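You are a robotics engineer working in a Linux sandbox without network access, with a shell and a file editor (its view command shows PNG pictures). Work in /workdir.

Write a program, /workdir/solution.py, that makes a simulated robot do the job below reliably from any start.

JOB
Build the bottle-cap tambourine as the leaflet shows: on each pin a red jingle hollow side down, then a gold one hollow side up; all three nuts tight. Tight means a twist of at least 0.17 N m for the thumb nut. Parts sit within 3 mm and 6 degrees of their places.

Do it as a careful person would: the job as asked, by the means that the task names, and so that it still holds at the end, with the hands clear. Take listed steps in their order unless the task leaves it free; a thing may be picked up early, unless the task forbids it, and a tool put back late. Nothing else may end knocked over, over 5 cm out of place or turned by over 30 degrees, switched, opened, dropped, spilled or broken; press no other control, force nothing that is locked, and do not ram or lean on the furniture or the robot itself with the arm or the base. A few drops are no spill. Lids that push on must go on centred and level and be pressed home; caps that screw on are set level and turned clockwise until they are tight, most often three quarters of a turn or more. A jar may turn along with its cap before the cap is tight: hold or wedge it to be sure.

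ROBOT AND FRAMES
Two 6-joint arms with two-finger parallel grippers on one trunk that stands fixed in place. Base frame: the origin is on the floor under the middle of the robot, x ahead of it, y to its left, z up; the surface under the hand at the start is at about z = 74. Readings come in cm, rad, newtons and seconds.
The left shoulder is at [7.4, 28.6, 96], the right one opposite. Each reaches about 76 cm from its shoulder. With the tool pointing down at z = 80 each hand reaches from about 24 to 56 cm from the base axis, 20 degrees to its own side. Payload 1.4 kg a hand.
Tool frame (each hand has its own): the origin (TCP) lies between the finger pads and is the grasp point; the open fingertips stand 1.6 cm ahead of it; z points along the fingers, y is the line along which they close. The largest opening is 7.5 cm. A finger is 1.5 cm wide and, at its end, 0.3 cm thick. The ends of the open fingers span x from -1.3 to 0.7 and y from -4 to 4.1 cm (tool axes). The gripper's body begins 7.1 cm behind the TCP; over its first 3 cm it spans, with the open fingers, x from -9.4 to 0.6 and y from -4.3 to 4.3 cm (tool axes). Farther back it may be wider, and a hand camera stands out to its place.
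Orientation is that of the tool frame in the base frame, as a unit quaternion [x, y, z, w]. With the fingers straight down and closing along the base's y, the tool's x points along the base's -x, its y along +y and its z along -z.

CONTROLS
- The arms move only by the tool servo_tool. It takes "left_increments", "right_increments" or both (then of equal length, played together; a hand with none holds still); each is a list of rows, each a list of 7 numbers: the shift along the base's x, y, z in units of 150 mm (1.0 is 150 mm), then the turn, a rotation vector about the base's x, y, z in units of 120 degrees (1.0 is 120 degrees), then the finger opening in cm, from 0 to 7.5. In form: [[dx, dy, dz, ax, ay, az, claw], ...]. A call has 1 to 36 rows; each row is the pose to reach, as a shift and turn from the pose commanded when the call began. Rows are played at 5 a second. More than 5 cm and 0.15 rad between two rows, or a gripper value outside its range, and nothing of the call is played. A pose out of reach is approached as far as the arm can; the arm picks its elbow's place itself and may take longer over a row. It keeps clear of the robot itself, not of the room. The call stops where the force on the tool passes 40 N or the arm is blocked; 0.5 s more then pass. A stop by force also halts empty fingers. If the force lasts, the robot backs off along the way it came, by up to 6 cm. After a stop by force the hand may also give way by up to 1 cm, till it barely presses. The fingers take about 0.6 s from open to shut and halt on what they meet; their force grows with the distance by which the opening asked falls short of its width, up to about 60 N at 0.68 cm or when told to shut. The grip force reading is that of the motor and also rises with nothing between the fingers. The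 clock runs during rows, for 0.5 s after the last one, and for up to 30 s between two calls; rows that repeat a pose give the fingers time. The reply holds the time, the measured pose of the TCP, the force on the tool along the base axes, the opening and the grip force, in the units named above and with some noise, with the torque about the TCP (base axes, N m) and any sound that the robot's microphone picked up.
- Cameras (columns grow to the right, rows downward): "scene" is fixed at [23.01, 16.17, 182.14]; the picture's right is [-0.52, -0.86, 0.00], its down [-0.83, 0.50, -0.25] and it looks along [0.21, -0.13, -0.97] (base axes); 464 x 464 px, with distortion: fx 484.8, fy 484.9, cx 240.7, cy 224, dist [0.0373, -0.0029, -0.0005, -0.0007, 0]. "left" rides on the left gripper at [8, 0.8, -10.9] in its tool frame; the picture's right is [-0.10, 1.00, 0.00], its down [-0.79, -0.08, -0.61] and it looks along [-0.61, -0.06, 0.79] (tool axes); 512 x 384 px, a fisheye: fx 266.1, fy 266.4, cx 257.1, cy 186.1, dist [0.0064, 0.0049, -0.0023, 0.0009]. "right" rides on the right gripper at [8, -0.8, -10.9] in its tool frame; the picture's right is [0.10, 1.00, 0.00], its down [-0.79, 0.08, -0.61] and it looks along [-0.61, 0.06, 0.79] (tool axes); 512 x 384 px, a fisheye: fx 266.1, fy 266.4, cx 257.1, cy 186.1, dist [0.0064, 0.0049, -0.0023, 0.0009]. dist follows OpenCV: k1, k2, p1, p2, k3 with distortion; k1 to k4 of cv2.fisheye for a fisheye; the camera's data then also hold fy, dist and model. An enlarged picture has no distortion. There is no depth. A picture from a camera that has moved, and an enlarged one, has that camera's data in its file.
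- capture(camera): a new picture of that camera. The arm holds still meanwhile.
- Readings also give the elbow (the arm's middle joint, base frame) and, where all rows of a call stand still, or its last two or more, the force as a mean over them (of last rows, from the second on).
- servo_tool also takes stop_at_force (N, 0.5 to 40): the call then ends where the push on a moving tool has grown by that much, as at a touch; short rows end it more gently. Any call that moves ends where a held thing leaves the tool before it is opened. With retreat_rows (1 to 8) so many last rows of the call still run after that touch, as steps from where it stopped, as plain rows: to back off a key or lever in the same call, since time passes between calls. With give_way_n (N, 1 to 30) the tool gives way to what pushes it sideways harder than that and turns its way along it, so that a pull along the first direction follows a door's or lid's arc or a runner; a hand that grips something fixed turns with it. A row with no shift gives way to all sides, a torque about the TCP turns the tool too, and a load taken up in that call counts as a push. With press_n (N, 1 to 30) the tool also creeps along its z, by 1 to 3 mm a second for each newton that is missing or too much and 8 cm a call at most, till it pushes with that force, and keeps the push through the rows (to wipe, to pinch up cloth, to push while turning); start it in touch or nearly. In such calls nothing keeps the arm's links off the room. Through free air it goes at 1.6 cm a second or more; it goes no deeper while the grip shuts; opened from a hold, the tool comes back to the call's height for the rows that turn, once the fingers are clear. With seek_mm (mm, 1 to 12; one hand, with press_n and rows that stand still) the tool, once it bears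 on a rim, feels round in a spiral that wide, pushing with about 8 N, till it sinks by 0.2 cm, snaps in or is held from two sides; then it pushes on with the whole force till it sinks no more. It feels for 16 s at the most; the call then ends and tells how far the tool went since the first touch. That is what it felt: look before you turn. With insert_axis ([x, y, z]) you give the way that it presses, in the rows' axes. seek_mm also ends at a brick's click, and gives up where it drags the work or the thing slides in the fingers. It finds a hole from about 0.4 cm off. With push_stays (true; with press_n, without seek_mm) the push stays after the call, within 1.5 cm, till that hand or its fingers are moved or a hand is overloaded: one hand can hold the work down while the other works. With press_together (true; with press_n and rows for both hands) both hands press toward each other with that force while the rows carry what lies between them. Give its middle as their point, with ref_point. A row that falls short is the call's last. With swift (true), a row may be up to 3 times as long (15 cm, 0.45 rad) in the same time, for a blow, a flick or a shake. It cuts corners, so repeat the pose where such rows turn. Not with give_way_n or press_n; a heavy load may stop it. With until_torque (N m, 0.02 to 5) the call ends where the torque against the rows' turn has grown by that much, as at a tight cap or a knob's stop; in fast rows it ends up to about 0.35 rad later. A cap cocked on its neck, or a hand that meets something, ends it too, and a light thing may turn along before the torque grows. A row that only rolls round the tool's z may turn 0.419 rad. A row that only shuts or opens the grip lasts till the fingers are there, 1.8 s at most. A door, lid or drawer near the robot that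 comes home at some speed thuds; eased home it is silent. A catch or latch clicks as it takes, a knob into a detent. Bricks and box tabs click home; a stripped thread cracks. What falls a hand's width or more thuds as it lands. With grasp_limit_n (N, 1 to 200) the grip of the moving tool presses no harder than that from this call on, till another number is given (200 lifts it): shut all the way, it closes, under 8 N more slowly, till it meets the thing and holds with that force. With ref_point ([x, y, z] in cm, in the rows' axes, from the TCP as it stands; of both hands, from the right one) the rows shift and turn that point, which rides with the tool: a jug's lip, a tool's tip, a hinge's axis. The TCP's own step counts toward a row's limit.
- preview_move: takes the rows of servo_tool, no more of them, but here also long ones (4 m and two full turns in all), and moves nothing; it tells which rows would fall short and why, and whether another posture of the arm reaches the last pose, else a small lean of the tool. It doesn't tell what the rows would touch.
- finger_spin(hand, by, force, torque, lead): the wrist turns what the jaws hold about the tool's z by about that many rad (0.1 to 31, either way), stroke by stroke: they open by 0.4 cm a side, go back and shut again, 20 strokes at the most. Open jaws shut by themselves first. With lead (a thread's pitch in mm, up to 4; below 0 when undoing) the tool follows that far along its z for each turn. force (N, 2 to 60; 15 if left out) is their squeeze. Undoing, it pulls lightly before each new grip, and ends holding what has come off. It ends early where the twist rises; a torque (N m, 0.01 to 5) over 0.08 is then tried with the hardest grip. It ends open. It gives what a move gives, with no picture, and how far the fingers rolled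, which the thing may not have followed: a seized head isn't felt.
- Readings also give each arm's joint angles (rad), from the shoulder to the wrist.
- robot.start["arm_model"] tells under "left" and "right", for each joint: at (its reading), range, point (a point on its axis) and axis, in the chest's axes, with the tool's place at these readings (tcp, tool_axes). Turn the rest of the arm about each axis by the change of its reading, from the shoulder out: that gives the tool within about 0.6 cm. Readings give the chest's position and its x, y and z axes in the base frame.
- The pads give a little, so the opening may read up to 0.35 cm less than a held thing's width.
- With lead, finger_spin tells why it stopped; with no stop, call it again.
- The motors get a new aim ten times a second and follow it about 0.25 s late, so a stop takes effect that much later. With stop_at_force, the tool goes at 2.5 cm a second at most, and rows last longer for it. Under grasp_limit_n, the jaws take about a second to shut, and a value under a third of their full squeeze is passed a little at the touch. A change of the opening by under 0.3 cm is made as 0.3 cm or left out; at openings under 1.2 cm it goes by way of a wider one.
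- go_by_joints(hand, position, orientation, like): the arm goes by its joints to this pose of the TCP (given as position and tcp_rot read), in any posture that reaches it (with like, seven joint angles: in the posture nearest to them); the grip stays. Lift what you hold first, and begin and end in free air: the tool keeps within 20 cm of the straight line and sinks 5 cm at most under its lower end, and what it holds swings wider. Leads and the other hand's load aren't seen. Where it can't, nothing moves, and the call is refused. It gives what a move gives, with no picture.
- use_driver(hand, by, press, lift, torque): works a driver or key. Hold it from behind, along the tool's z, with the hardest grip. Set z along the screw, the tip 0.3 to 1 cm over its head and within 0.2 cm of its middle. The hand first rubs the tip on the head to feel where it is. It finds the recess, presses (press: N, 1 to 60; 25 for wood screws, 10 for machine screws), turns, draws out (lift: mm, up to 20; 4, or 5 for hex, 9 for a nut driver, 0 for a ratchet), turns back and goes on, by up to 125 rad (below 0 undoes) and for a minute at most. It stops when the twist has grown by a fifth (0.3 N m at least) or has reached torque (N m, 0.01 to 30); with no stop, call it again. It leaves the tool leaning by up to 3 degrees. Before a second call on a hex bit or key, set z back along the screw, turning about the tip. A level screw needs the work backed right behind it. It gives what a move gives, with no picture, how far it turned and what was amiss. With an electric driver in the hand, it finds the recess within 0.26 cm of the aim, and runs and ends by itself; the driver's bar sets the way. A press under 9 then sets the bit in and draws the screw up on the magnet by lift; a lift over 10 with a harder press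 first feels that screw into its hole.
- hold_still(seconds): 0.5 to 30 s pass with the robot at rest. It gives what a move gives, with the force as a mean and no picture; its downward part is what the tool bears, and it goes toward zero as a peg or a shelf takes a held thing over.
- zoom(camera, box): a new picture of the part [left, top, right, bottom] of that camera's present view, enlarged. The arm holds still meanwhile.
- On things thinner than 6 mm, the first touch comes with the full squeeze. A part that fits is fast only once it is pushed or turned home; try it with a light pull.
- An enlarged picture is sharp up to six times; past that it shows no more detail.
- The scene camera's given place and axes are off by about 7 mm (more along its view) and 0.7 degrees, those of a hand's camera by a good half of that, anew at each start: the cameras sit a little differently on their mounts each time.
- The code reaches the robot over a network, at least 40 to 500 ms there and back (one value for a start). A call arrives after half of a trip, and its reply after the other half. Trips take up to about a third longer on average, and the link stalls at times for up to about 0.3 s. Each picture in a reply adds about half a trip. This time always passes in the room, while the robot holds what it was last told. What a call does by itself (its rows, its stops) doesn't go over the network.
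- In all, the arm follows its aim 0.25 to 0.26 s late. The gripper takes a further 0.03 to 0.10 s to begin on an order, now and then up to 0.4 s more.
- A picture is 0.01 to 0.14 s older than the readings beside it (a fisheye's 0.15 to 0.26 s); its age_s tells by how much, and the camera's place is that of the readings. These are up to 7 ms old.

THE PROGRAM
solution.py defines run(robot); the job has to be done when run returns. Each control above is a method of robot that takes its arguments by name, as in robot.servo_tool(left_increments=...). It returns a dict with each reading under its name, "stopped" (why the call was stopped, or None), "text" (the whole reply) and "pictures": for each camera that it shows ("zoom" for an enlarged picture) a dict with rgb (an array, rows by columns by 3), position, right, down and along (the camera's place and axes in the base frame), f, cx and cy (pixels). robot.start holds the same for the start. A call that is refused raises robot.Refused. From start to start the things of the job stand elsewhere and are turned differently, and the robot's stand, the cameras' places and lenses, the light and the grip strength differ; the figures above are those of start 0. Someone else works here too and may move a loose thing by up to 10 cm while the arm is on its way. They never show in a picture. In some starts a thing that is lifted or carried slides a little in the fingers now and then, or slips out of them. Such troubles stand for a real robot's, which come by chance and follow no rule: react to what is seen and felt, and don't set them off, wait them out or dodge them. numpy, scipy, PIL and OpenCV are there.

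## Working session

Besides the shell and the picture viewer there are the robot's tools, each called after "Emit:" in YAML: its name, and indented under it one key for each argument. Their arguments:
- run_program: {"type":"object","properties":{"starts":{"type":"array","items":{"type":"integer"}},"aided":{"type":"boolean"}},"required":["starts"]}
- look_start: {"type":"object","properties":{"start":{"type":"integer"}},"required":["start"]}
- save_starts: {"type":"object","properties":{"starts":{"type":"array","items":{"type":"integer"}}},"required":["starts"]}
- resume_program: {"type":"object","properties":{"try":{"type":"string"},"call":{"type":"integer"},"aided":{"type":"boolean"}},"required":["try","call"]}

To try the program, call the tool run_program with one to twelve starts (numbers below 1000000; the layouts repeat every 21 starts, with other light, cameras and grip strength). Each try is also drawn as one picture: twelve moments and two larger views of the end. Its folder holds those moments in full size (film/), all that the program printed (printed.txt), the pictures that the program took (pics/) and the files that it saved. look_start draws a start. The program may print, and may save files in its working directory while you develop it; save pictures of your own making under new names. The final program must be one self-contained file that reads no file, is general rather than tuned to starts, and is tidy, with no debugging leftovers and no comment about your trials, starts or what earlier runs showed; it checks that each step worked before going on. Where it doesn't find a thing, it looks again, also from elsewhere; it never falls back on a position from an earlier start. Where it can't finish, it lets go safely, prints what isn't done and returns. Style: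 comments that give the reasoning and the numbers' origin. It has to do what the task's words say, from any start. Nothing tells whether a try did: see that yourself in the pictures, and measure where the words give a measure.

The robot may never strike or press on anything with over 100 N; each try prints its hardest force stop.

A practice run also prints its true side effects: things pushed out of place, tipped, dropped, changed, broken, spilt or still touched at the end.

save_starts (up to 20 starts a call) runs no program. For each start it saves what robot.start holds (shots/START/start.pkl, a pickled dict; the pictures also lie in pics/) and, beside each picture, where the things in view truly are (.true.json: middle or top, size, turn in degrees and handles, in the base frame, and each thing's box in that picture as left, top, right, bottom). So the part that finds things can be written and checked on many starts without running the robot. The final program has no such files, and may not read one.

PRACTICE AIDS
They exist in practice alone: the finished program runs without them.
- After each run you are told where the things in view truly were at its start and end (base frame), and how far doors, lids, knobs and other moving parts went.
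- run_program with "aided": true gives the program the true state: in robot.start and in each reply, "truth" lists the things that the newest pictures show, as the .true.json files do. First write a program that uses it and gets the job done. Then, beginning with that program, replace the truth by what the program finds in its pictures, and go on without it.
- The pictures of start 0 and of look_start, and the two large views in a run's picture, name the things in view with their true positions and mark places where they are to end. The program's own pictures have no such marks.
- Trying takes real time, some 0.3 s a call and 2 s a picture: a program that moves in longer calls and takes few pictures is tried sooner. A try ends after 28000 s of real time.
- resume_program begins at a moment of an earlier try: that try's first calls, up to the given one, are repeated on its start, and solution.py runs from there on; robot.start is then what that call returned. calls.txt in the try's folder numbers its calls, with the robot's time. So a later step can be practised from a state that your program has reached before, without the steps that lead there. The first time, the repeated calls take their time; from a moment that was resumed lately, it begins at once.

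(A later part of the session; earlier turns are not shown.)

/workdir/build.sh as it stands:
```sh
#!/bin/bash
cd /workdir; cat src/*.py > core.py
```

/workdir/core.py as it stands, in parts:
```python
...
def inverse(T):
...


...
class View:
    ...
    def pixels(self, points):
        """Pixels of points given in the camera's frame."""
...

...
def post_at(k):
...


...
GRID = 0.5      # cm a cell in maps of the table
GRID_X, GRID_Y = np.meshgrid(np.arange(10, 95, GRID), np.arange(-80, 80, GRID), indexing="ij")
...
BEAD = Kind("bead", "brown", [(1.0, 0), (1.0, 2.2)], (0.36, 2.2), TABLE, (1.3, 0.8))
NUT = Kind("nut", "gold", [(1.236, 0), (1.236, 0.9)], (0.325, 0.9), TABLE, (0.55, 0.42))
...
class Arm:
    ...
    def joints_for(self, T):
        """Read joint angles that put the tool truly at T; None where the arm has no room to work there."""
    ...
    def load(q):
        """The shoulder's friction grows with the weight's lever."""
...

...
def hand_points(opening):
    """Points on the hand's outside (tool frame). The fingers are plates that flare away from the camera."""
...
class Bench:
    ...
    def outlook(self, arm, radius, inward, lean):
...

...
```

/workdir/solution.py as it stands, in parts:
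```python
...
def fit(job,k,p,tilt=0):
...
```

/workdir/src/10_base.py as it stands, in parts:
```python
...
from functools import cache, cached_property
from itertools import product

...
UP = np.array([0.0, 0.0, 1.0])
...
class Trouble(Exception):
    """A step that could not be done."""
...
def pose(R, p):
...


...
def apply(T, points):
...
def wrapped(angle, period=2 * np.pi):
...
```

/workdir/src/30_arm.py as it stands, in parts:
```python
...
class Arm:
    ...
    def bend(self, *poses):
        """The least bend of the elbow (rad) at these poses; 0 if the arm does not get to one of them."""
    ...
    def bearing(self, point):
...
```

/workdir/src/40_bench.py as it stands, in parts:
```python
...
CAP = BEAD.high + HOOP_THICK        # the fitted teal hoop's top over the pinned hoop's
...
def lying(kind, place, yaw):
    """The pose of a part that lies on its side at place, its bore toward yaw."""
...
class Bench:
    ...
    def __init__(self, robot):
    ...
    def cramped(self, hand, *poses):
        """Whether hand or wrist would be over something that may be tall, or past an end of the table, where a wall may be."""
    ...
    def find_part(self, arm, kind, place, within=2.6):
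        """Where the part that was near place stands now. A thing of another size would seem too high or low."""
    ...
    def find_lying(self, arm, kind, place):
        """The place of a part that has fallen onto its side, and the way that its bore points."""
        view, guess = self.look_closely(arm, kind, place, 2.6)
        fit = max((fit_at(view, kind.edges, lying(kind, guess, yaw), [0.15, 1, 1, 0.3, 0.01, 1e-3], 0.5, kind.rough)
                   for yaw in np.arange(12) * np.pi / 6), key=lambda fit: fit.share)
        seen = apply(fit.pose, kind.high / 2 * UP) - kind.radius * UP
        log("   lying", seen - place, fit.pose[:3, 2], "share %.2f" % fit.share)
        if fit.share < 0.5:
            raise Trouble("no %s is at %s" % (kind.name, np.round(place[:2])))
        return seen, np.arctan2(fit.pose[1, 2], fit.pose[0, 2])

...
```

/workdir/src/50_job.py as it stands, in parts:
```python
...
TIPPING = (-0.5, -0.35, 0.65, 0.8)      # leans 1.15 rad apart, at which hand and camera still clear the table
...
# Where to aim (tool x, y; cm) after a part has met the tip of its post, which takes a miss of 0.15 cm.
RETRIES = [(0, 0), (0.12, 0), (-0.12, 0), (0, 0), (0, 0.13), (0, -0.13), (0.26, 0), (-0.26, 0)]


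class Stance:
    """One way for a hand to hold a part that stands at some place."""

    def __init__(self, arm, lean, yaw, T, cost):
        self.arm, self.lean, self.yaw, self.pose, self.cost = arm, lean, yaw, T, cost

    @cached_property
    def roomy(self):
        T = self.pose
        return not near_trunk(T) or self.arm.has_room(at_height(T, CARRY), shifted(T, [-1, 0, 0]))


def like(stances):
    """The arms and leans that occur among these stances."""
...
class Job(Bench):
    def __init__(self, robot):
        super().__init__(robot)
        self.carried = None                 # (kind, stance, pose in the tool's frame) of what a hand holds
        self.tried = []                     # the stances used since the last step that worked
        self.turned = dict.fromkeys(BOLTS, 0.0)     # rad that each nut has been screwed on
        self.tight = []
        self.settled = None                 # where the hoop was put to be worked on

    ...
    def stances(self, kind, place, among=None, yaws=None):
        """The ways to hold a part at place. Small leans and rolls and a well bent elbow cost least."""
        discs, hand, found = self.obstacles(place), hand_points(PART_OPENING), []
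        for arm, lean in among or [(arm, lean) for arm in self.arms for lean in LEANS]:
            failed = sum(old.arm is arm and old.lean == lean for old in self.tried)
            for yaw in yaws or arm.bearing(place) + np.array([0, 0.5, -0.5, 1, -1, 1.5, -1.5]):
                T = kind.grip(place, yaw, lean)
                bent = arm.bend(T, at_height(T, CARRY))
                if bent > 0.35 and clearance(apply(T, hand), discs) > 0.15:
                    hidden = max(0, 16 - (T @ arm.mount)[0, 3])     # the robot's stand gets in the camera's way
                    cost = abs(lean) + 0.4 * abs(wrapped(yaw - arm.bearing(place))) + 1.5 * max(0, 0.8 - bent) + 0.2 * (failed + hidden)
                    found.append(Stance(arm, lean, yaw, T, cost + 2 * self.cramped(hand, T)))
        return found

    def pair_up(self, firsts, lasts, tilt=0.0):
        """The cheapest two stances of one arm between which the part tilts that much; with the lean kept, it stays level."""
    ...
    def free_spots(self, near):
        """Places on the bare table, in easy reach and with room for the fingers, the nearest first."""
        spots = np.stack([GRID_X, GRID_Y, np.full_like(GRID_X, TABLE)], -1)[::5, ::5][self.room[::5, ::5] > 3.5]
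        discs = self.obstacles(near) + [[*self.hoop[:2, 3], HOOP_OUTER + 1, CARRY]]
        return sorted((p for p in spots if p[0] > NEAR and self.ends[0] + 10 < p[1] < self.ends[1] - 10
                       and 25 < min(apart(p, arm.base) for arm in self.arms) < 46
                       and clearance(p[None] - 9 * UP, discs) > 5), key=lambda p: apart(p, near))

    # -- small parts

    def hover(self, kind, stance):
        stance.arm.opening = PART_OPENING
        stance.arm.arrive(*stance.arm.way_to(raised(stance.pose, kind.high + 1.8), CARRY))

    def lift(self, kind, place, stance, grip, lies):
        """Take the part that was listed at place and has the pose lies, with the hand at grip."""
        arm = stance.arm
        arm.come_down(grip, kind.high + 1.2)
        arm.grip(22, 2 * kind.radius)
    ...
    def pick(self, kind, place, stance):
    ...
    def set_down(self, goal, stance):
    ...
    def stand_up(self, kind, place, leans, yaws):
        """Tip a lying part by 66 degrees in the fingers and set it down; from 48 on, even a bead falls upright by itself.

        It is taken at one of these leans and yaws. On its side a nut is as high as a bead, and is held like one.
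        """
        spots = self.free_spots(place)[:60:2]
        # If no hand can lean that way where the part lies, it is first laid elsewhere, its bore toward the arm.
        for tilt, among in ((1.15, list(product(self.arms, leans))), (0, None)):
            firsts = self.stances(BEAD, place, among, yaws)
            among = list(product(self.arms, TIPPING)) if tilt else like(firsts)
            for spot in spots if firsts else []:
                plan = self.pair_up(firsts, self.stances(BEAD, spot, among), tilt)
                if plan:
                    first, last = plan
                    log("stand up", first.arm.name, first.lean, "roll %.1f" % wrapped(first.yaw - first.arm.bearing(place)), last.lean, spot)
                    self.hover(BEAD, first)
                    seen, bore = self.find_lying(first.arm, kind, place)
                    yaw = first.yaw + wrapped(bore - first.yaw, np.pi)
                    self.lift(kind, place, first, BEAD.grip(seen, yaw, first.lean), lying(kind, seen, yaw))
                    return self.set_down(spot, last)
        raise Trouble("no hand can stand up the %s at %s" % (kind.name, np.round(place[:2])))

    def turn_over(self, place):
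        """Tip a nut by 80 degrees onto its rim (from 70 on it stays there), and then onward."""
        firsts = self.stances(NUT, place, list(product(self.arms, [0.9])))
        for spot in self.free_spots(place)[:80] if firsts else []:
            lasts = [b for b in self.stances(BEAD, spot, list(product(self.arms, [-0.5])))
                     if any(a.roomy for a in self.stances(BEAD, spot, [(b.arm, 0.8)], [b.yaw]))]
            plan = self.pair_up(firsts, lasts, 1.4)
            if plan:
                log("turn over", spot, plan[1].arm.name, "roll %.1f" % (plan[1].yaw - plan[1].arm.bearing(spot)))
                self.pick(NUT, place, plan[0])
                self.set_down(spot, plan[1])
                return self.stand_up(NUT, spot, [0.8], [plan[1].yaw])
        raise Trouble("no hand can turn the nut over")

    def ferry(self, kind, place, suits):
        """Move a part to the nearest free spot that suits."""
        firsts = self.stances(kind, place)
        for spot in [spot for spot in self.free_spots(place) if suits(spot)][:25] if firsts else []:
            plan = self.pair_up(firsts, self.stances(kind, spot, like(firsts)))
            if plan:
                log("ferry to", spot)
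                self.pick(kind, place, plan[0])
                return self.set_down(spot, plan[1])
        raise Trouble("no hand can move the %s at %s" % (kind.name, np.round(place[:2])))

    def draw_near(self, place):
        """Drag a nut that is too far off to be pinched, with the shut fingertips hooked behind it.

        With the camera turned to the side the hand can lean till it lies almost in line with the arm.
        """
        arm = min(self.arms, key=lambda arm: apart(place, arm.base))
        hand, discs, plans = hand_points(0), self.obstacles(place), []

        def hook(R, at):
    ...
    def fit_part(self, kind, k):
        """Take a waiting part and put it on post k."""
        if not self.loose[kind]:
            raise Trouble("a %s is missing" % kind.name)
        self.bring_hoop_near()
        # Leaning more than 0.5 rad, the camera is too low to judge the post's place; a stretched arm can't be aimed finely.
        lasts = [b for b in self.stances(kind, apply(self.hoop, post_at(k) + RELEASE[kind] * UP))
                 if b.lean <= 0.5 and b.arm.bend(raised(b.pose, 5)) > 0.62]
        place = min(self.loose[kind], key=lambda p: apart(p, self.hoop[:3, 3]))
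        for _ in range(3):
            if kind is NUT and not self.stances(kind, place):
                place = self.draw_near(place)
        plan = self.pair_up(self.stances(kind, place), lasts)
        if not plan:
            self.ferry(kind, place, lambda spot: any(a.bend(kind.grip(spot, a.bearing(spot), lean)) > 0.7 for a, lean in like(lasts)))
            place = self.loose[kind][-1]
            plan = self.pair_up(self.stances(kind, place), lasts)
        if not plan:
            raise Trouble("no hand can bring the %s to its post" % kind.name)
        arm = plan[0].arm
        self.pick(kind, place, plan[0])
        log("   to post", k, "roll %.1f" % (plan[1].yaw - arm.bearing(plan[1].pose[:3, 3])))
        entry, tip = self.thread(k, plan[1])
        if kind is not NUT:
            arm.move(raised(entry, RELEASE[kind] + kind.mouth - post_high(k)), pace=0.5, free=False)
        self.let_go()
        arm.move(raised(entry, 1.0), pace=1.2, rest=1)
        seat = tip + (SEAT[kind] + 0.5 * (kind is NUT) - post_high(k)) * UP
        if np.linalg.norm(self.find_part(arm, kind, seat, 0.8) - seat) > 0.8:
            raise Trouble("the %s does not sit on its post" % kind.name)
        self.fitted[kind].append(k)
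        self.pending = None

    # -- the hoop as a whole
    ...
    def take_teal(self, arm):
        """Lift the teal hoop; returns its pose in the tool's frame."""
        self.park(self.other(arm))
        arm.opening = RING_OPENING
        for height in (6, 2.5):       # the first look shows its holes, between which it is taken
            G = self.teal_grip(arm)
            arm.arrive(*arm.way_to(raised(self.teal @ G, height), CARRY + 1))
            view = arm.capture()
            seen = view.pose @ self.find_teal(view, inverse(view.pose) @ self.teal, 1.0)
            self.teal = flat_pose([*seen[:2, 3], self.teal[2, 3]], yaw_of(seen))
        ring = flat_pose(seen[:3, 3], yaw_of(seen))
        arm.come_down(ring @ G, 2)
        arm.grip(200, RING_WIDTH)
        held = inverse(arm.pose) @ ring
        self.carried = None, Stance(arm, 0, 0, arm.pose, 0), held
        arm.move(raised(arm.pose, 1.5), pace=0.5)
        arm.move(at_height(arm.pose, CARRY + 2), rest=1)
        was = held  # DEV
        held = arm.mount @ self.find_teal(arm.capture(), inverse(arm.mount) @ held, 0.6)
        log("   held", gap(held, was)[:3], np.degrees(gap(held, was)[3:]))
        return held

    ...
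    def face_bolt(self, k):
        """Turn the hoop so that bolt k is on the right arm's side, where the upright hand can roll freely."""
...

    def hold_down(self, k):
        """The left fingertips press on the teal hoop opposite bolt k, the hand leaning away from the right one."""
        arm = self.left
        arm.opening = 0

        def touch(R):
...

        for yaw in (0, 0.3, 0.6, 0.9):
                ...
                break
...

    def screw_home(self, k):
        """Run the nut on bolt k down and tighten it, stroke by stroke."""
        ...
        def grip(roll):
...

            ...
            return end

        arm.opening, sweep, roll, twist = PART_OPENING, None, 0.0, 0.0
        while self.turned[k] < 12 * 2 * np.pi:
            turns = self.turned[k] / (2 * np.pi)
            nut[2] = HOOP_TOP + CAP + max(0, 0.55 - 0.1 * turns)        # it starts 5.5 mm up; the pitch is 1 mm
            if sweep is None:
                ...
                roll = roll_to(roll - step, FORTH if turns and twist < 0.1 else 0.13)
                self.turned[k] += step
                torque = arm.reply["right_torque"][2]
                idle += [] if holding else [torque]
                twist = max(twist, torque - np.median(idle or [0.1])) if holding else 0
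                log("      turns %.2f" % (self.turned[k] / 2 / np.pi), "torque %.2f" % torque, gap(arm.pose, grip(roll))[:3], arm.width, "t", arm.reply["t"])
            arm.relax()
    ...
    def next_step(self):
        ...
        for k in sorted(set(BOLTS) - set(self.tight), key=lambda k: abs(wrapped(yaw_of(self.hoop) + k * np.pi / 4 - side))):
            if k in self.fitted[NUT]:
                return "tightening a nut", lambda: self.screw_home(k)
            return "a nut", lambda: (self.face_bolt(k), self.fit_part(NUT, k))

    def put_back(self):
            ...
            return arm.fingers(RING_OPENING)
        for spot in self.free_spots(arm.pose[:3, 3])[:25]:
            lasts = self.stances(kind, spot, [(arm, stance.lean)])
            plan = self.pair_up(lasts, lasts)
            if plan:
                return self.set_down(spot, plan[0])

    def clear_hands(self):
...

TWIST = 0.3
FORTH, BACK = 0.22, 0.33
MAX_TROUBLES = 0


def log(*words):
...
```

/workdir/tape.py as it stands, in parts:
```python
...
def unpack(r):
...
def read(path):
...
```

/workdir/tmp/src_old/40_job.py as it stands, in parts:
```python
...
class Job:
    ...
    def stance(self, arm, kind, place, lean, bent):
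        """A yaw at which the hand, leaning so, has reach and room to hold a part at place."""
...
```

```bash
cd /workdir && cp -r src tmp/src_029 && python3 - <<'EOF'
import re
p='src/50_job.py'
s=open(p).read()

s=s.replace('''    def __init__(self, arm, lean, yaw, T, cost):
        self.arm, self.lean, self.yaw, self.pose, self.cost = arm, lean, yaw, T, cost
''','''    def __init__(self, arm, lean, yaw, T, cost=0.0, cramped=False):
        self.arm, self.lean, self.yaw, self.pose, self.cramped = arm, lean, yaw, T, cramped
        self.cost = cost + 2 * cramped
''')
s=s.replace("found.append(Stance(arm, lean, yaw, T, cost + 2 * self.cramped(hand, T)))","found.append(Stance(arm, lean, yaw, T, cost, self.cramped(hand, T)))")
s=s.replace("Stance(arm, 0, 0, arm.pose, 0), held","Stance(arm, 0, 0, arm.pose), held")

s=s.replace('''    # -- small parts

    def hover(''','''    def plan_move(self, firsts, spots, stances_at, tilt=0.0):
        """The first of these spots that a part can be brought to, as (first stance, spot, last stance)."""
        for spot in spots if firsts else []:
            pair = self.pair_up(firsts, [last for last in stances_at(spot) if not last.cramped], tilt)
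            if pair:
                return pair[0], spot, pair[1]

    def can_hold(self, kind, place, among, yaws=None):
        return any(not stance.cramped and stance.roomy for stance in self.stances(kind, place, among, yaws))

    # -- small parts

    def hover(''')

a=s.index("        spots = self.free_spots(place)[:60:2]")
b=s.index("    def draw_near(")
s=s[:a]+'''        # If no hand can lean that way where the part lies, it is first laid elsewhere, its bore toward the arm.
        for tilt, among in ((1.15, list(product(self.arms, leans))), (0, None)):
            firsts = self.stances(BEAD, place, among, yaws)
            among = list(product(self.arms, TIPPING)) if tilt else like(firsts)
            plan = self.plan_move(firsts, self.free_spots(place)[:90:2], lambda spot: self.stances(BEAD, spot, among), tilt)
            if plan:
                first, spot, last = plan
                log("stand up", first.arm.name, first.lean, "roll %.1f" % wrapped(first.yaw - first.arm.bearing(place)), last.lean, spot)
                self.hover(BEAD, first)
                seen, bore = self.find_lying(first.arm, kind, place)
                yaw = first.yaw + wrapped(bore - first.yaw, np.pi)
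                self.lift(kind, place, first, BEAD.grip(seen, yaw, first.lean), lying(kind, seen, yaw))
                return self.set_down(spot, last)
        raise Trouble("no hand can stand up the %s at %s" % (kind.name, np.round(place[:2])))

    def turn_over(self, place):
        """Tip a nut by 80 degrees onto its rim (from 70 on it stays there), and then onward."""
        def stances_at(spot):
            lasts = self.stances(BEAD, spot, list(product(self.arms, [-0.5])))
            return [last for last in lasts if not last.cramped and self.can_hold(BEAD, spot, [(last.arm, 0.8)], [last.yaw])]

        plan = self.plan_move(self.stances(NUT, place, list(product(self.arms, [0.9]))), self.free_spots(place), stances_at, 1.4)
        if not plan:
            raise Trouble("no hand can turn the nut over")
        first, spot, last = plan
        log("turn over", spot, last.arm.name, "roll %.1f" % (last.yaw - last.arm.bearing(spot)))
        self.pick(NUT, place, first)
        self.set_down(spot, last)
        self.stand_up(NUT, spot, [0.8], [last.yaw])

    def ferry(self, kind, place, suits, among=None):
        """Move a part to the nearest free spot that suits, and return that spot."""
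        firsts = self.stances(kind, place, among)
        spots = islice(filter(suits, self.free_spots(place)), 40)
        plan = self.plan_move(firsts, spots, lambda spot: self.stances(kind, spot, like(firsts)))
        if not plan:
            self.ruled_out.append((kind, place))
            raise Trouble("no hand can move the %s at %s" % (kind.name, np.round(place[:2])))
        first, spot, last = plan
        log("ferry to", spot)
        self.pick(kind, place, first)
        self.set_down(spot, last)
        return spot

'''+s[b:]

s=s.replace('''            self.ferry(kind, place, lambda spot: any(a.bend(kind.grip(spot, a.bearing(spot), lean)) > 0.7 for a, lean in like(lasts)))
            place = self.loose[kind][-1]
''','''            place = self.ferry(kind, place, lambda spot: any(a.bend(kind.grip(spot, a.bearing(spot), lean)) > 0.7 for a, lean in like(lasts)))
''')
s=s.replace('''        """Take a waiting part and put it on post k."""''','''        """Take a waiting part and put it on post k. Returns how much lower than expected it has come to sit."""''')
s=s.replace('''        if np.linalg.norm(self.find_part(arm, kind, seat, 0.8) - seat) > 0.8:
            raise Trouble("the %s does not sit on its post" % kind.name)
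        self.fitted[kind].append(k)
        self.pending = None
''','''        seen = self.find_part(arm, kind, seat, 0.8)
        if np.linalg.norm(seen - seat) > 0.8:
            raise Trouble("the %s does not sit on its post" % kind.name)
        self.fitted[kind].append(k)
        self.pending = None
        return seat[2] - seen[2]
''')

s=s.replace('''    def hold_down(self, k):''','''    def start_nut(self, k):
        """Set a nut on bolt k. The thread holds it 0.5 cm over the teal hoop; one that slides down has not caught it."""
        self.face_bolt(k)
        self.turned[k] = 0.0
        if self.fit_part(NUT, k) > 0.25:
            log("SLID DOWN")
            self.turned[k] = MOST_TURNS

    def reverse_nut(self, k):
        """A nut catches the thread with one face only, and both look alike: take it off again and turn it over."""
        self.face_bolt(k)
        self.fitted[NUT].remove(k)
        self.pending = NUT, k
        place = apply(self.hoop, post_at(k) + (CAP + 0.1) * UP)
        spot = self.ferry(NUT, place, lambda spot: self.can_hold(NUT, spot, list(product(self.arms, [0.9]))), [(self.right, 0.0)])
        self.pending = None
        self.turn_over(spot)

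    def hold_down(self, k):''')

s=s.replace("while self.turned[k] < 12 * 2 * np.pi:\n            turns = self.turned[k] / (2 * np.pi)\n","while self.turned[k] < MOST_TURNS:\n            turns = self.turned[k]\n")
s=s.replace("self.turned[k] += step\n","self.turned[k] += step / (2 * np.pi)\n")
s=s.replace('''log("      turns %.2f" % (self.turned[k] / 2 / np.pi),''','''log("      turns %.2f" % self.turned[k],''')
s=s.replace("# rad that each nut has been screwed on","# the turns that each nut has been given")
s=s.replace('''            if k in self.fitted[NUT]:
                return "tightening a nut", lambda: self.screw_home(k)
            return "a nut", lambda: (self.face_bolt(k), self.fit_part(NUT, k))
''','''            if k not in self.fitted[NUT]:
                return "a nut", lambda: self.start_nut(k)
            if self.turned[k] >= MOST_TURNS:
                return "turning a nut over", lambda: self.reverse_nut(k)
            return "tightening a nut", lambda: self.screw_home(k)
''')
s=s.replace('''        for spot in self.free_spots(arm.pose[:3, 3])[:25]:
            lasts = self.stances(kind, spot, [(arm, stance.lean)])
            plan = self.pair_up(lasts, lasts)
            if plan:
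                return self.set_down(spot, plan[0])
''','''        plan = self.plan_move([stance], self.free_spots(arm.pose[:3, 3]), lambda spot: self.stances(kind, spot, like([stance])))
        if plan:
            self.set_down(*plan[1:])
''')
s=s.replace('''TWIST = 0.3
FORTH, BACK = 0.22, 0.33
MAX_TROUBLES = 0
''','''MAX_TROUBLES = 0
''')
s=s.replace('''

class Stance:''','''TWIST = 0.3             # N m beyond the free run; 0.17 are asked for, and the wrist's friction varies by 0.1
MOST_TURNS = 10         # a nut seats after 6 to 7 turns
FORTH, BACK = 0.22, 0.33        # rad a row that the wrist rolls, with the nut and empty


class Stance:''',1)
s=s.replace("(0.26, 0), (-0.26, 0)]TWIST","(0.26, 0), (-0.26, 0)]\nTWIST")
open(p,'w').write(s)
p='src/10_base.py'
s=open(p).read()
s=s.replace("from itertools import product","from itertools import islice, product")
open(p,'w').write(s)
p='src/40_bench.py'
s=open(p).read()
s=s.replace("        if fit.share < 0.5:\n            raise Trouble(\"no %s is at","        if fit.share < 0.42:\n            raise Trouble(\"no %s is at")
open(p,'w').write(s)
EOF
./build.sh; sed -n 1,30p src/50_job.py; python3 -c "import core"; ls runs | tail -30; grep -n "TROUBLE\|TIGHT\|checkpoint\|on after" runs/028_start115/log.txt | tail -50
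```

```text
# ---------------------------------------------------------------- the job

CARRY = 83.0            # TCP height at which a held part clears the bolts by a finger's breadth
NEAR = 28.0             # nothing is put down nearer to the trunk than this x
LEANS = (0.0, 0.1, 0.2, 0.3, 0.4, 0.5, 0.6, 0.7, -0.15, -0.3)   # rad; leaning the fingers outward adds up to 17 cm of reach
TIPPING = (-0.5, -0.35, 0.65, 0.8)      # leans 1.15 rad apart, at which hand and camera still clear the table
RELEASE = {RED: 0.95, GOLD: 1.1, BEAD: 0.5, NUT: CAP + 0.55}    # a part is let go this far over the hoop, the fingertips clear of it
PART_OPENING, RING_OPENING = 4.8, 6.0       # about 1 cm to spare on each side; the jingles wait 5.2 cm apart
RING_WIDTH = HOOP_OUTER - HOOP_INNER + 0.1  # flat pads don't get into the curve
# Where to aim (tool x, y; cm) after a part has met the tip of its post, which takes a miss of 0.15 cm.
RETRIES = [(0, 0), (0.12, 0), (-0.12, 0), (0, 0), (0, 0.13), (0, -0.13), (0.26, 0), (-0.26, 0)]
TWIST = 0.3             # N m beyond the free run; 0.17 are asked for, and the wrist's friction varies by 0.1
MOST_TURNS = 10         # a nut seats after 6 to 7 turns
FORTH, BACK = 0.22, 0.33        # rad a row that the wrist rolls, with the nut and empty


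class Stance:
    """One way for a hand to hold a part that stands at some place."""

    def __init__(self, arm, lean, yaw, T, cost=0.0, cramped=False):
        self.arm, self.lean, self.yaw, self.pose, self.cramped = arm, lean, yaw, T, cramped
        self.cost = cost + 2 * cramped

    @cached_property
    def roomy(self):
        T = self.pose
        return not near_trunk(T) or self.arm.has_room(at_height(T, CARRY), shifted(T, [-1, 0, 0]))


027_start50
027_start51
027_start56
027_start58
027_start59
027_start60
027_start61
027_start77
027_start79
027_start80
028_start105
028_start106
028_start107
028_start108
028_start109
028_start110
028_start111
028_start112
028_start113
028_start114
028_start115
028_start116
029_start105
029_start106
029_start108
029_start109
029_start110
029_start111
029_start113
029_start115
8:[34] checkpoint
16:[44] TROUBLE a red jingle stopped in row 5 (left hand): the held thing left the tool; the commanded pose is now the measured one
17:[44] checkpoint
48:[115] checkpoint
63:[134] checkpoint
76:[151] checkpoint
89:[168] checkpoint
104:[188] checkpoint
117:[208] checkpoint
132:[227] checkpoint
146:[245] checkpoint
160:[266] checkpoint
173:[283] checkpoint
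174:[283] TROUBLE a bead no hand can move the bead at [ 40. -10.]
175:[283] checkpoint
182:[310] TROUBLE a bead no hand can move the bead at [ 43. -30.]
183:[310] checkpoint
202:[355] checkpoint
215:[373] checkpoint
228:[389] checkpoint
254:[425] checkpoint
281:[458] checkpoint
330:[571] TIGHT 3 idle 0.09 t 1160.8
332:[574] checkpoint
345:[594] TROUBLE a nut stopped in row 5 (right hand): the held thing left the tool; the commanded pose is now the measured one
346:[594] checkpoint
357:[629] TROUBLE a nut stopped in row 4 (right hand): the held thing left the tool; the commanded pose is now the measured one
358:[629] checkpoint
390:[688] checkpoint
494:[917] TROUBLE tightening a nut the nut does not get tight
495:[917] checkpoint
502:[945] TROUBLE tightening a nut the nut does not get tight
503:[945] checkpoint
510:[972] TROUBLE tightening a nut the nut does not get tight
511:[972] checkpoint
518:[999] TROUBLE tightening a nut the nut does not get tight
519:[999] checkpoint
526:[1026] TROUBLE tightening a nut the nut does not get tight
527:[1026] checkpoint
534:[1053] TROUBLE tightening a nut the nut does not get tight
535:[1053] checkpoint
```

```bash
cd /workdir && sed -n 1,24p runs/028_start115/log.txt | cut -c1-220; sed -n 174,204p runs/028_start115/log.txt | cut -c1-220; cat pic.py; ls runs/028_start115 | head -50 | tr '\n' ' '; cat runs/028_start115/printed.txt | head
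```

```text
[34] misfits [2.1 2.1 1.4 1.4 2.4 2.7 4.3 2.3 1.1 1.1 1.1 2.6 2.  0.9 1.6 1.6 0.7 1.2 0.5]
[34] hoop [46.67 13.57 74.9 ] -166
[34]     red jingle [[43.0, -31.0, 76.0], [36.0, -11.0, 76.0], [38.0, -16.0, 76.0], [40.0, -21.0, 76.0], [41.0, -26.0, 76.0]]
[34]     gold jingle [[41.0, -9.0, 77.0], [48.0, -29.0, 77.0], [47.0, -24.0, 77.0], [43.0, -14.0, 77.0], [45.0, -19.0, 77.0], [56.0, -9.0, 74.0], [30.0, 11.0, 74.0], [27.0, -5.0, 74.0]]
[34]     bead [[28.0, 28.0, 74.0], [28.0, 35.0, 74.0], [27.0, 56.0, 74.0], [40.0, -10.0, 74.0], [29.0, 84.0, 74.0], [45.0, 80.0, 74.0]]
[34]     nut [[56.0, -9.0, 74.0], [29.0, 11.0, 74.0], [27.0, -5.0, 74.0]]
[34] teal [45.54 42.04 76.4 ] 76.35944245053014
[34] checkpoint
[34] work place [37.   5.  74.9] 1
[37] ferry to [30. 20. 74.]
[37] nut from [29.48 11.18 74.  ] left lean 0.0 roll 0.0 t 37.2
[39]    found nut 1 [-0.1  -0.1   0.13] share 0.83
[41]    grip off [-0.09  0.03 -0.05]
[42]    width 2.27 17.8
[44]    ARM stopped in row 5 (left hand): the held thing left the tool; the commanded pose is now the measured one []
[44] TROUBLE a red jingle stopped in row 5 (left hand): the held thing left the tool; the commanded pose is now the measured one
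[44] checkpoint
[72] hoop [46.7  13.54 74.9 ] -167
[72]     red jingle [[36.0, -11.0, 76.0], [38.0, -16.0, 76.0], [42.0, -26.0, 76.0], [40.0, -21.0, 76.0], [43.0, -31.0, 76.0]]
[72]     gold jingle [[41.0, -9.0, 77.0], [48.0, -29.0, 77.0], [43.0, -14.0, 77.0], [47.0, -24.0, 77.0], [45.0, -19.0, 77.0], [29.0, 11.0, 74.0], [56.0, -9.0, 74.0], [27.0, -6.0, 74.0]]
[72]     bead [[27.0, 56.0, 74.0], [40.0, -10.0, 74.0], [4.0, 89.0, 74.0], [10.0, 80.0, 74.0], [16.0, 80.0, 74.0], [12.0, 86.0, 74.0], [13.0, 104.0, 74.0], [26.0, 88.0, 74.0], [36.0, 83.0, 74.0]]
[72]     nut [[56.0, -9.0, 74.0], [27.0, -6.0, 74.0], [29.0, 11.0, 74.0]]
[72] teal [45.57 42.11 76.4 ] 76.2489248569703
[72] work place [37.   5.  74.9] 1
[283] TROUBLE a bead no hand can move the bead at [ 40. -10.]
[283] checkpoint
[310] hoop [37.34  4.87 74.9 ] -167
[310]     red jingle []
[310]     gold jingle [[56.0, -9.0, 74.0], [33.0, 23.0, 74.0], [27.0, -5.0, 74.0]]
[310]     bead [[27.0, 56.0, 74.0], [43.0, -30.0, 74.0], [44.0, 80.0, 74.0], [1.0, 92.0, 74.0], [9.0, 98.0, 74.0], [26.0, 84.0, 74.0], [18.0, 105.0, 74.0], [33.0, 90.0, 74.0], [25.0, 107.0, 74.0]]
[310]     nut [[56.0, -9.0, 74.0], [32.0, 23.0, 74.0], [27.0, -5.0, 74.0]]
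[310] teal [45.68 42.17 76.4 ] 76.31988142806603
[310] TROUBLE a bead no hand can move the bead at [ 43. -30.]
[310] checkpoint
[336] hoop [37.34  4.89 74.9 ] -167
[336]     red jingle []
[336]     gold jingle [[56.0, -9.0, 74.0], [32.0, 23.0, 74.0], [27.0, -6.0, 74.0]]
[336]     bead [[27.0, 56.0, 74.0], [28.0, 28.0, 74.0], [28.0, 35.0, 74.0], [18.0, 87.0, 74.0], [22.0, 87.0, 74.0], [25.0, 81.0, 74.0], [25.0, 96.0, 74.0]]
[336]     nut [[56.0, -9.0, 74.0], [32.0, 23.0, 74.0], [27.0, -6.0, 74.0]]
[336] teal [45.56 42.02 76.4 ] 76.36058086651555
[339] bead from [28.07 27.7  74.  ] left lean 0.0 roll 0.0 t 671.2
[341]    found bead 1 [-0.34 -0.38  0.11] share 0.86
[343]    grip off [-0.05 -0.02 -0.05]
[344]    width 1.85 19.1
[345]    to post 0 roll 0.0
[347]    held [ 0.31  0.03 -0.13] [-0.02  0.53  0.  ] share 0.91
[348]    hoop [-0.2   0.04  0.34] [-0.54  0.43  0.33] share 0.59 margin 1.5
[348]    miss [[0.08 0.05]]
[350]    hoop [0.01 0.03 0.34] [-0.47  0.39 -0.04] share 0.60 margin 1.5
[350]    aimed 3.0 s [[ 0.01 -0.02]]
[351]    down [-0.05  0.04 -0.93] [1.1, -0.5, 1.2]
[355]    found bead 1 [-0.08  0.06 -0.01] share 0.82
[355] checkpoint
[356] bead from [28.24 35.16 74.  ] left lean 0.1 roll 0.0 t 741.6
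[358]    found bead 1 [-0.28 -0.6   0.1 ] share 0.90
"""pic.py size cols run:call,call ... : montage of the pictures taken at those calls (run = start number or folder)."""
import sys,glob,cv2,numpy as np
from tape import read,unpack
size,cols=int(sys.argv[1]),int(sys.argv[2]); ims=[]
for a in sys.argv[3:]:
    r,cs=a.split(':'); d='/workdir/runs/'+r if '_' in r else sorted(glob.glob('/workdir/runs/*_start'+r))[-1]; tp=read(d+'/tape.pkl')
    for c in cs.split(','):
        im=next(list(unpack(e[2])['pictures'].values()) for e in tp[int(c):] if e[0] in ('zoom','capture'))[0]['rgb'][...,::-1]; s=size/max(im.shape[:2]); im=cv2.resize(im,None,fx=s,fy=s,interpolation=cv2.INTER_AREA)
        cv2.putText(im,r[-2:]+':'+c,(3,14),0,0.5,(0,255,0),1); ims.append(im)
h=max(i.shape[0] for i in ims); M=np.zeros((h*((len(ims)+cols-1)//cols),size*cols,3),np.uint8)
for k,i in enumerate(ims): M[k//cols*h:k//cols*h+i.shape[0],k%cols*size:k%cols*size+i.shape[1]]=i
cv2.imwrite('/workdir/tmp/m.png',M)
calls.txt ck_1026.pkl ck_1053.pkl ck_115.pkl ck_134.pkl ck_151.pkl ck_168.pkl ck_188.pkl ck_208.pkl ck_227.pkl ck_245.pkl ck_266.pkl ck_283.pkl ck_310.pkl ck_34.pkl ck_355.pkl ck_373.pkl ck_389.pkl ck_425.pkl ck_44.pkl ck_458.pkl ck_574.pkl ck_594.pkl ck_629.pkl ck_688.pkl ck_917.pkl ck_945.pkl ck_972.pkl ck_999.pkl ck_start.pkl film film.png log.txt pics printed.txt solution.py tape.pkl 
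```

```bash
cd /workdir && grep -n "capture" runs/028_start115/calls.txt | cut -c1-80 | awk -F: '$1<340' | tr '\n' ';' | cut -c1-2500
```

```text
3:3 6.5 s capture;5:5 9.8 s capture;7:7 13.5 s capture;9:9 17.3 s capture;20:20 40.1 s capture;22:22 43.4 s capture;24:24 47.1 s capture;26:26 50.8 s capture;49:49 101.4 s capture;51:51 104.7 s capture;53:53 108.3 s capture;55:55 112.0 s capture;58:58 118.0 s capture;60:60 121.3 s capture;62:62 125.0 s capture;64:64 128.7 s capture;88:88 188.0 s capture;96:96 202.0 s capture;287:287 602.9 s capture;289:289 606.2 s capture;291:291 609.9 s capture;293:293 613.7 s capture;296:296 619.6 s capture;298:298 622.9 s capture;300:300 626.6 s capture;302:302 630.3 s capture;313:313 657.9 s capture;315:315 661.1 s capture;317:317 664.8 s capture;319:319 668.6 s capture;322:322 674.0 s capture;324:324 677.2 s capture;326:326 681.0 s capture;328:328 684.6 s capture;
```

```bash
cd /workdir && ./py pic.py 400 4 028_start115:2,4,6,8,48,50,52,54,312,314,316,318
```

```text
(no output)
```

View /workdir/tmp/m.png

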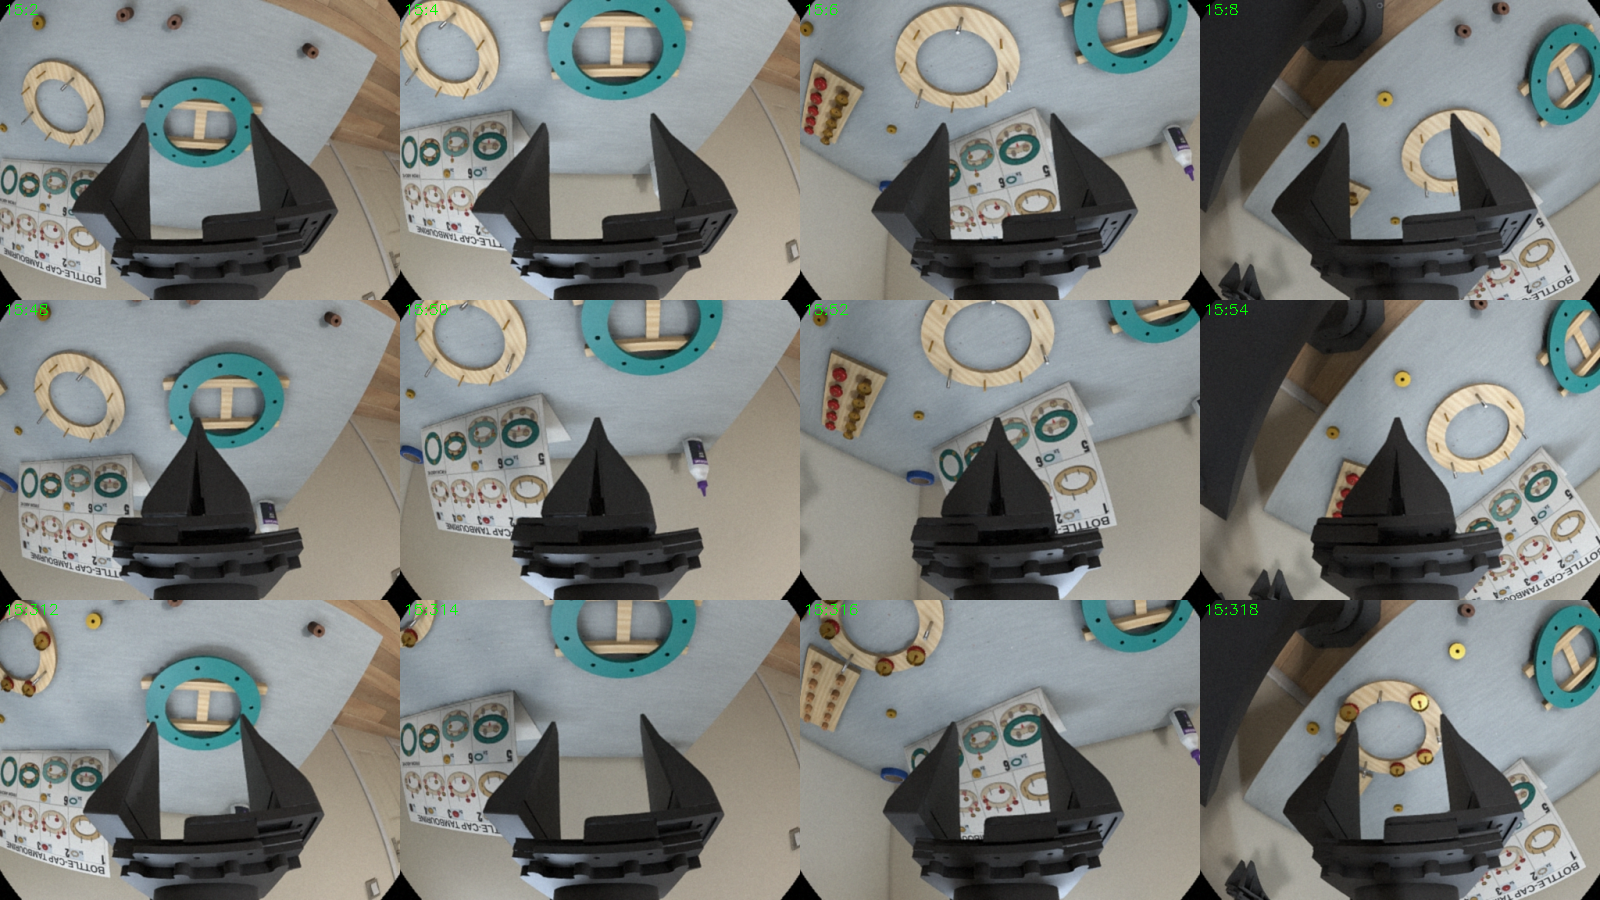

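```bash
cd /workdir && cat > tmp/cover.py <<'EOF'
import sys; sys.path.insert(0,'/workdir')
import numpy as np, cv2, core, harness, pickle
from core import *
from tape import Tape, read, unpack
d='/workdir/runs/028_start115'
job=harness.load(d+'/ck_34.pkl',None)
tp=read(d+'/tape.pkl')
im=list(unpack(tp[2][2])['pictures'].values())[0]['rgb']
fing=(im.mean(2)<62); fing[:150]=False
fing=cv2.dilate(fing.astype(np.uint8),np.ones((15,15),np.uint8))>0
fing[270:]=True
def cover(outs,aside):
    n=np.zeros(GRID_X.shape); best=np.full(GRID_X.shape,99.)
    for arm in job.arms:
        for r,i,l in outs:
            T=job.outlook(arm,r,i+aside,l)
            q=arm.joints_for(T)
            if q is None: print('unreach',r,i,l); continue
            C=T@arm.mount
            P=np.stack([GRID_X,GRID_Y,np.full_like(GRID_X,75)],-1)
            uv=arm.lens.pixels(apply(inverse(C),P))
            ok=(uv[...,0]>25)&(uv[...,0]<487)&(uv[...,1]>22)&(uv[...,1]<370)
            u=np.clip(uv.astype(int),0,[511,383]); ok&=~fing[u[...,1],u[...,0]]
            dist=np.linalg.norm(P-C[:3,3],axis=-1)
            ok&=dist<55
            n+=ok; best=np.where(ok,np.minimum(best,dist),best)
            if aside==0 and arm is job.left: print(r,i,l,'q',q.round(2),'cam',C[:3,3].round(0),'hand minx',apply(T,hand_points(7.5))[:,0].min().round(0))
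    return n
rows=[]
sets=[((29,-0.3,0.15),(38,-0.2,0.42),(38,0.25,0.42),(27,0.6,0.0)),
      ((29,-0.3,0.15),(38,-0.2,0.42),(38,0.25,0.42),(27,0.6,0.0),(29,0.0,-0.2)),
      ((29,-0.3,-0.1),(38,-0.2,0.42),(38,0.25,0.42),(27,0.6,0.0),(29,0.1,-0.2)),]
for outs in sets:
    row=[]
    for aside in (0,0.2):
        n=cover(outs,aside)
        col=np.array([[0,0,200],[0,200,200],[0,200,0],[0,140,0],[0,90,0]],np.uint8)[np.minimum(n,4).astype(int)]
        for x in (20,30,60,70): col[int((x-10)/GRID)]=255
        for y in (-60,0,60): col[:,int((y+80)/GRID)]=255
        row.append(cv2.resize(col[::-1,::-1],None,fx=2,fy=2,interpolation=cv2.INTER_NEAREST))
    rows.append(np.hstack(row))
cv2.imwrite('/workdir/tmp/m.png',np.vstack(rows))
EOF
./py tmp/cover.py
```

```text
Traceback (most recent call last):
  File "/workdir/tmp/cover.py", line 8, in <module>
    im=list(unpack(tp[2][2])['pictures'].values())[0]['rgb']
       ~~~~~~~~~~~~~~~~~~~~~~~~~~~~~~~~~~~~~~~~~~~^^^
IndexError: list index out of range
```

View /workdir/tmp/m.png

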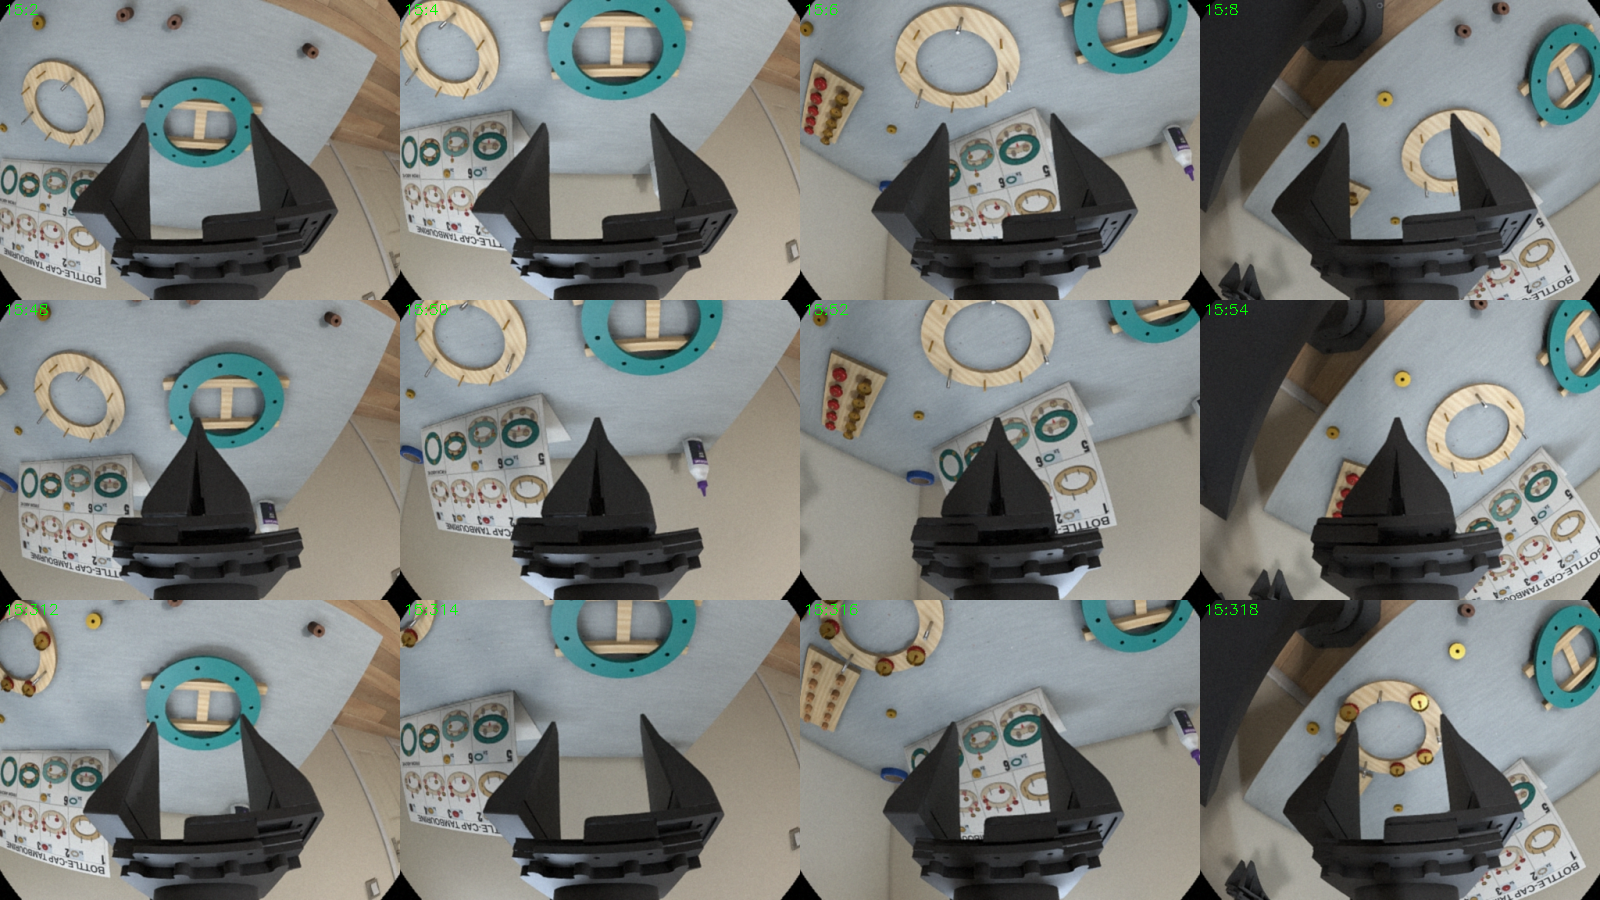

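```bash
cd /workdir && sed -i "s/im=list(unpack(tp\[2\]\[2\])/im=list(unpack(next(e for e in tp if e[0]=='capture')[2])/" tmp/cover.py && ./py tmp/cover.py
```

```text
29 -0.3 0.15 q [-0.27  0.12  1.79  1.01  1.58  0.01] cam [ 24.  37. 105.] hand minx 22.0
38 -0.2 0.42 q [-0.17  0.21  1.71  0.73  1.58  0.01] cam [ 32.  36. 102.] hand minx 29.0
38 0.25 0.42 q [0.28 0.21 1.71 0.73 1.58 0.01] cam [ 32.  24. 102.] hand minx 29.0
27 0.6 0.0 q [0.63 0.18 1.73 1.16 1.58 0.01] cam [ 22.  20. 106.] hand minx 19.0
29 -0.3 0.15 q [-0.27  0.12  1.79  1.01  1.58  0.01] cam [ 24.  37. 105.] hand minx 22.0
38 -0.2 0.42 q [-0.17  0.21  1.71  0.73  1.58  0.01] cam [ 32.  36. 102.] hand minx 29.0
38 0.25 0.42 q [0.28 0.21 1.71 0.73 1.58 0.01] cam [ 32.  24. 102.] hand minx 29.0
27 0.6 0.0 q [0.63 0.18 1.73 1.16 1.58 0.01] cam [ 22.  20. 106.] hand minx 19.0
29 0.0 -0.2 q [0.03 0.44 1.44 1.39 1.58 0.01] cam [ 30.  31. 108.] hand minx 28.0
29 -0.3 -0.1 q [-0.27  0.35  1.54  1.28  1.58  0.01] cam [ 27.  37. 107.] hand minx 25.0
38 -0.2 0.42 q [-0.17  0.21  1.71  0.73  1.58  0.01] cam [ 32.  36. 102.] hand minx 29.0
38 0.25 0.42 q [0.28 0.21 1.71 0.73 1.58 0.01] cam [ 32.  24. 102.] hand minx 29.0
27 0.6 0.0 q [0.63 0.18 1.73 1.16 1.58 0.01] cam [ 22.  20. 106.] hand minx 19.0
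29 0.1 -0.2 q [0.13 0.44 1.44 1.39 1.58 0.01] cam [ 29.  29. 108.] hand minx 28.0
```

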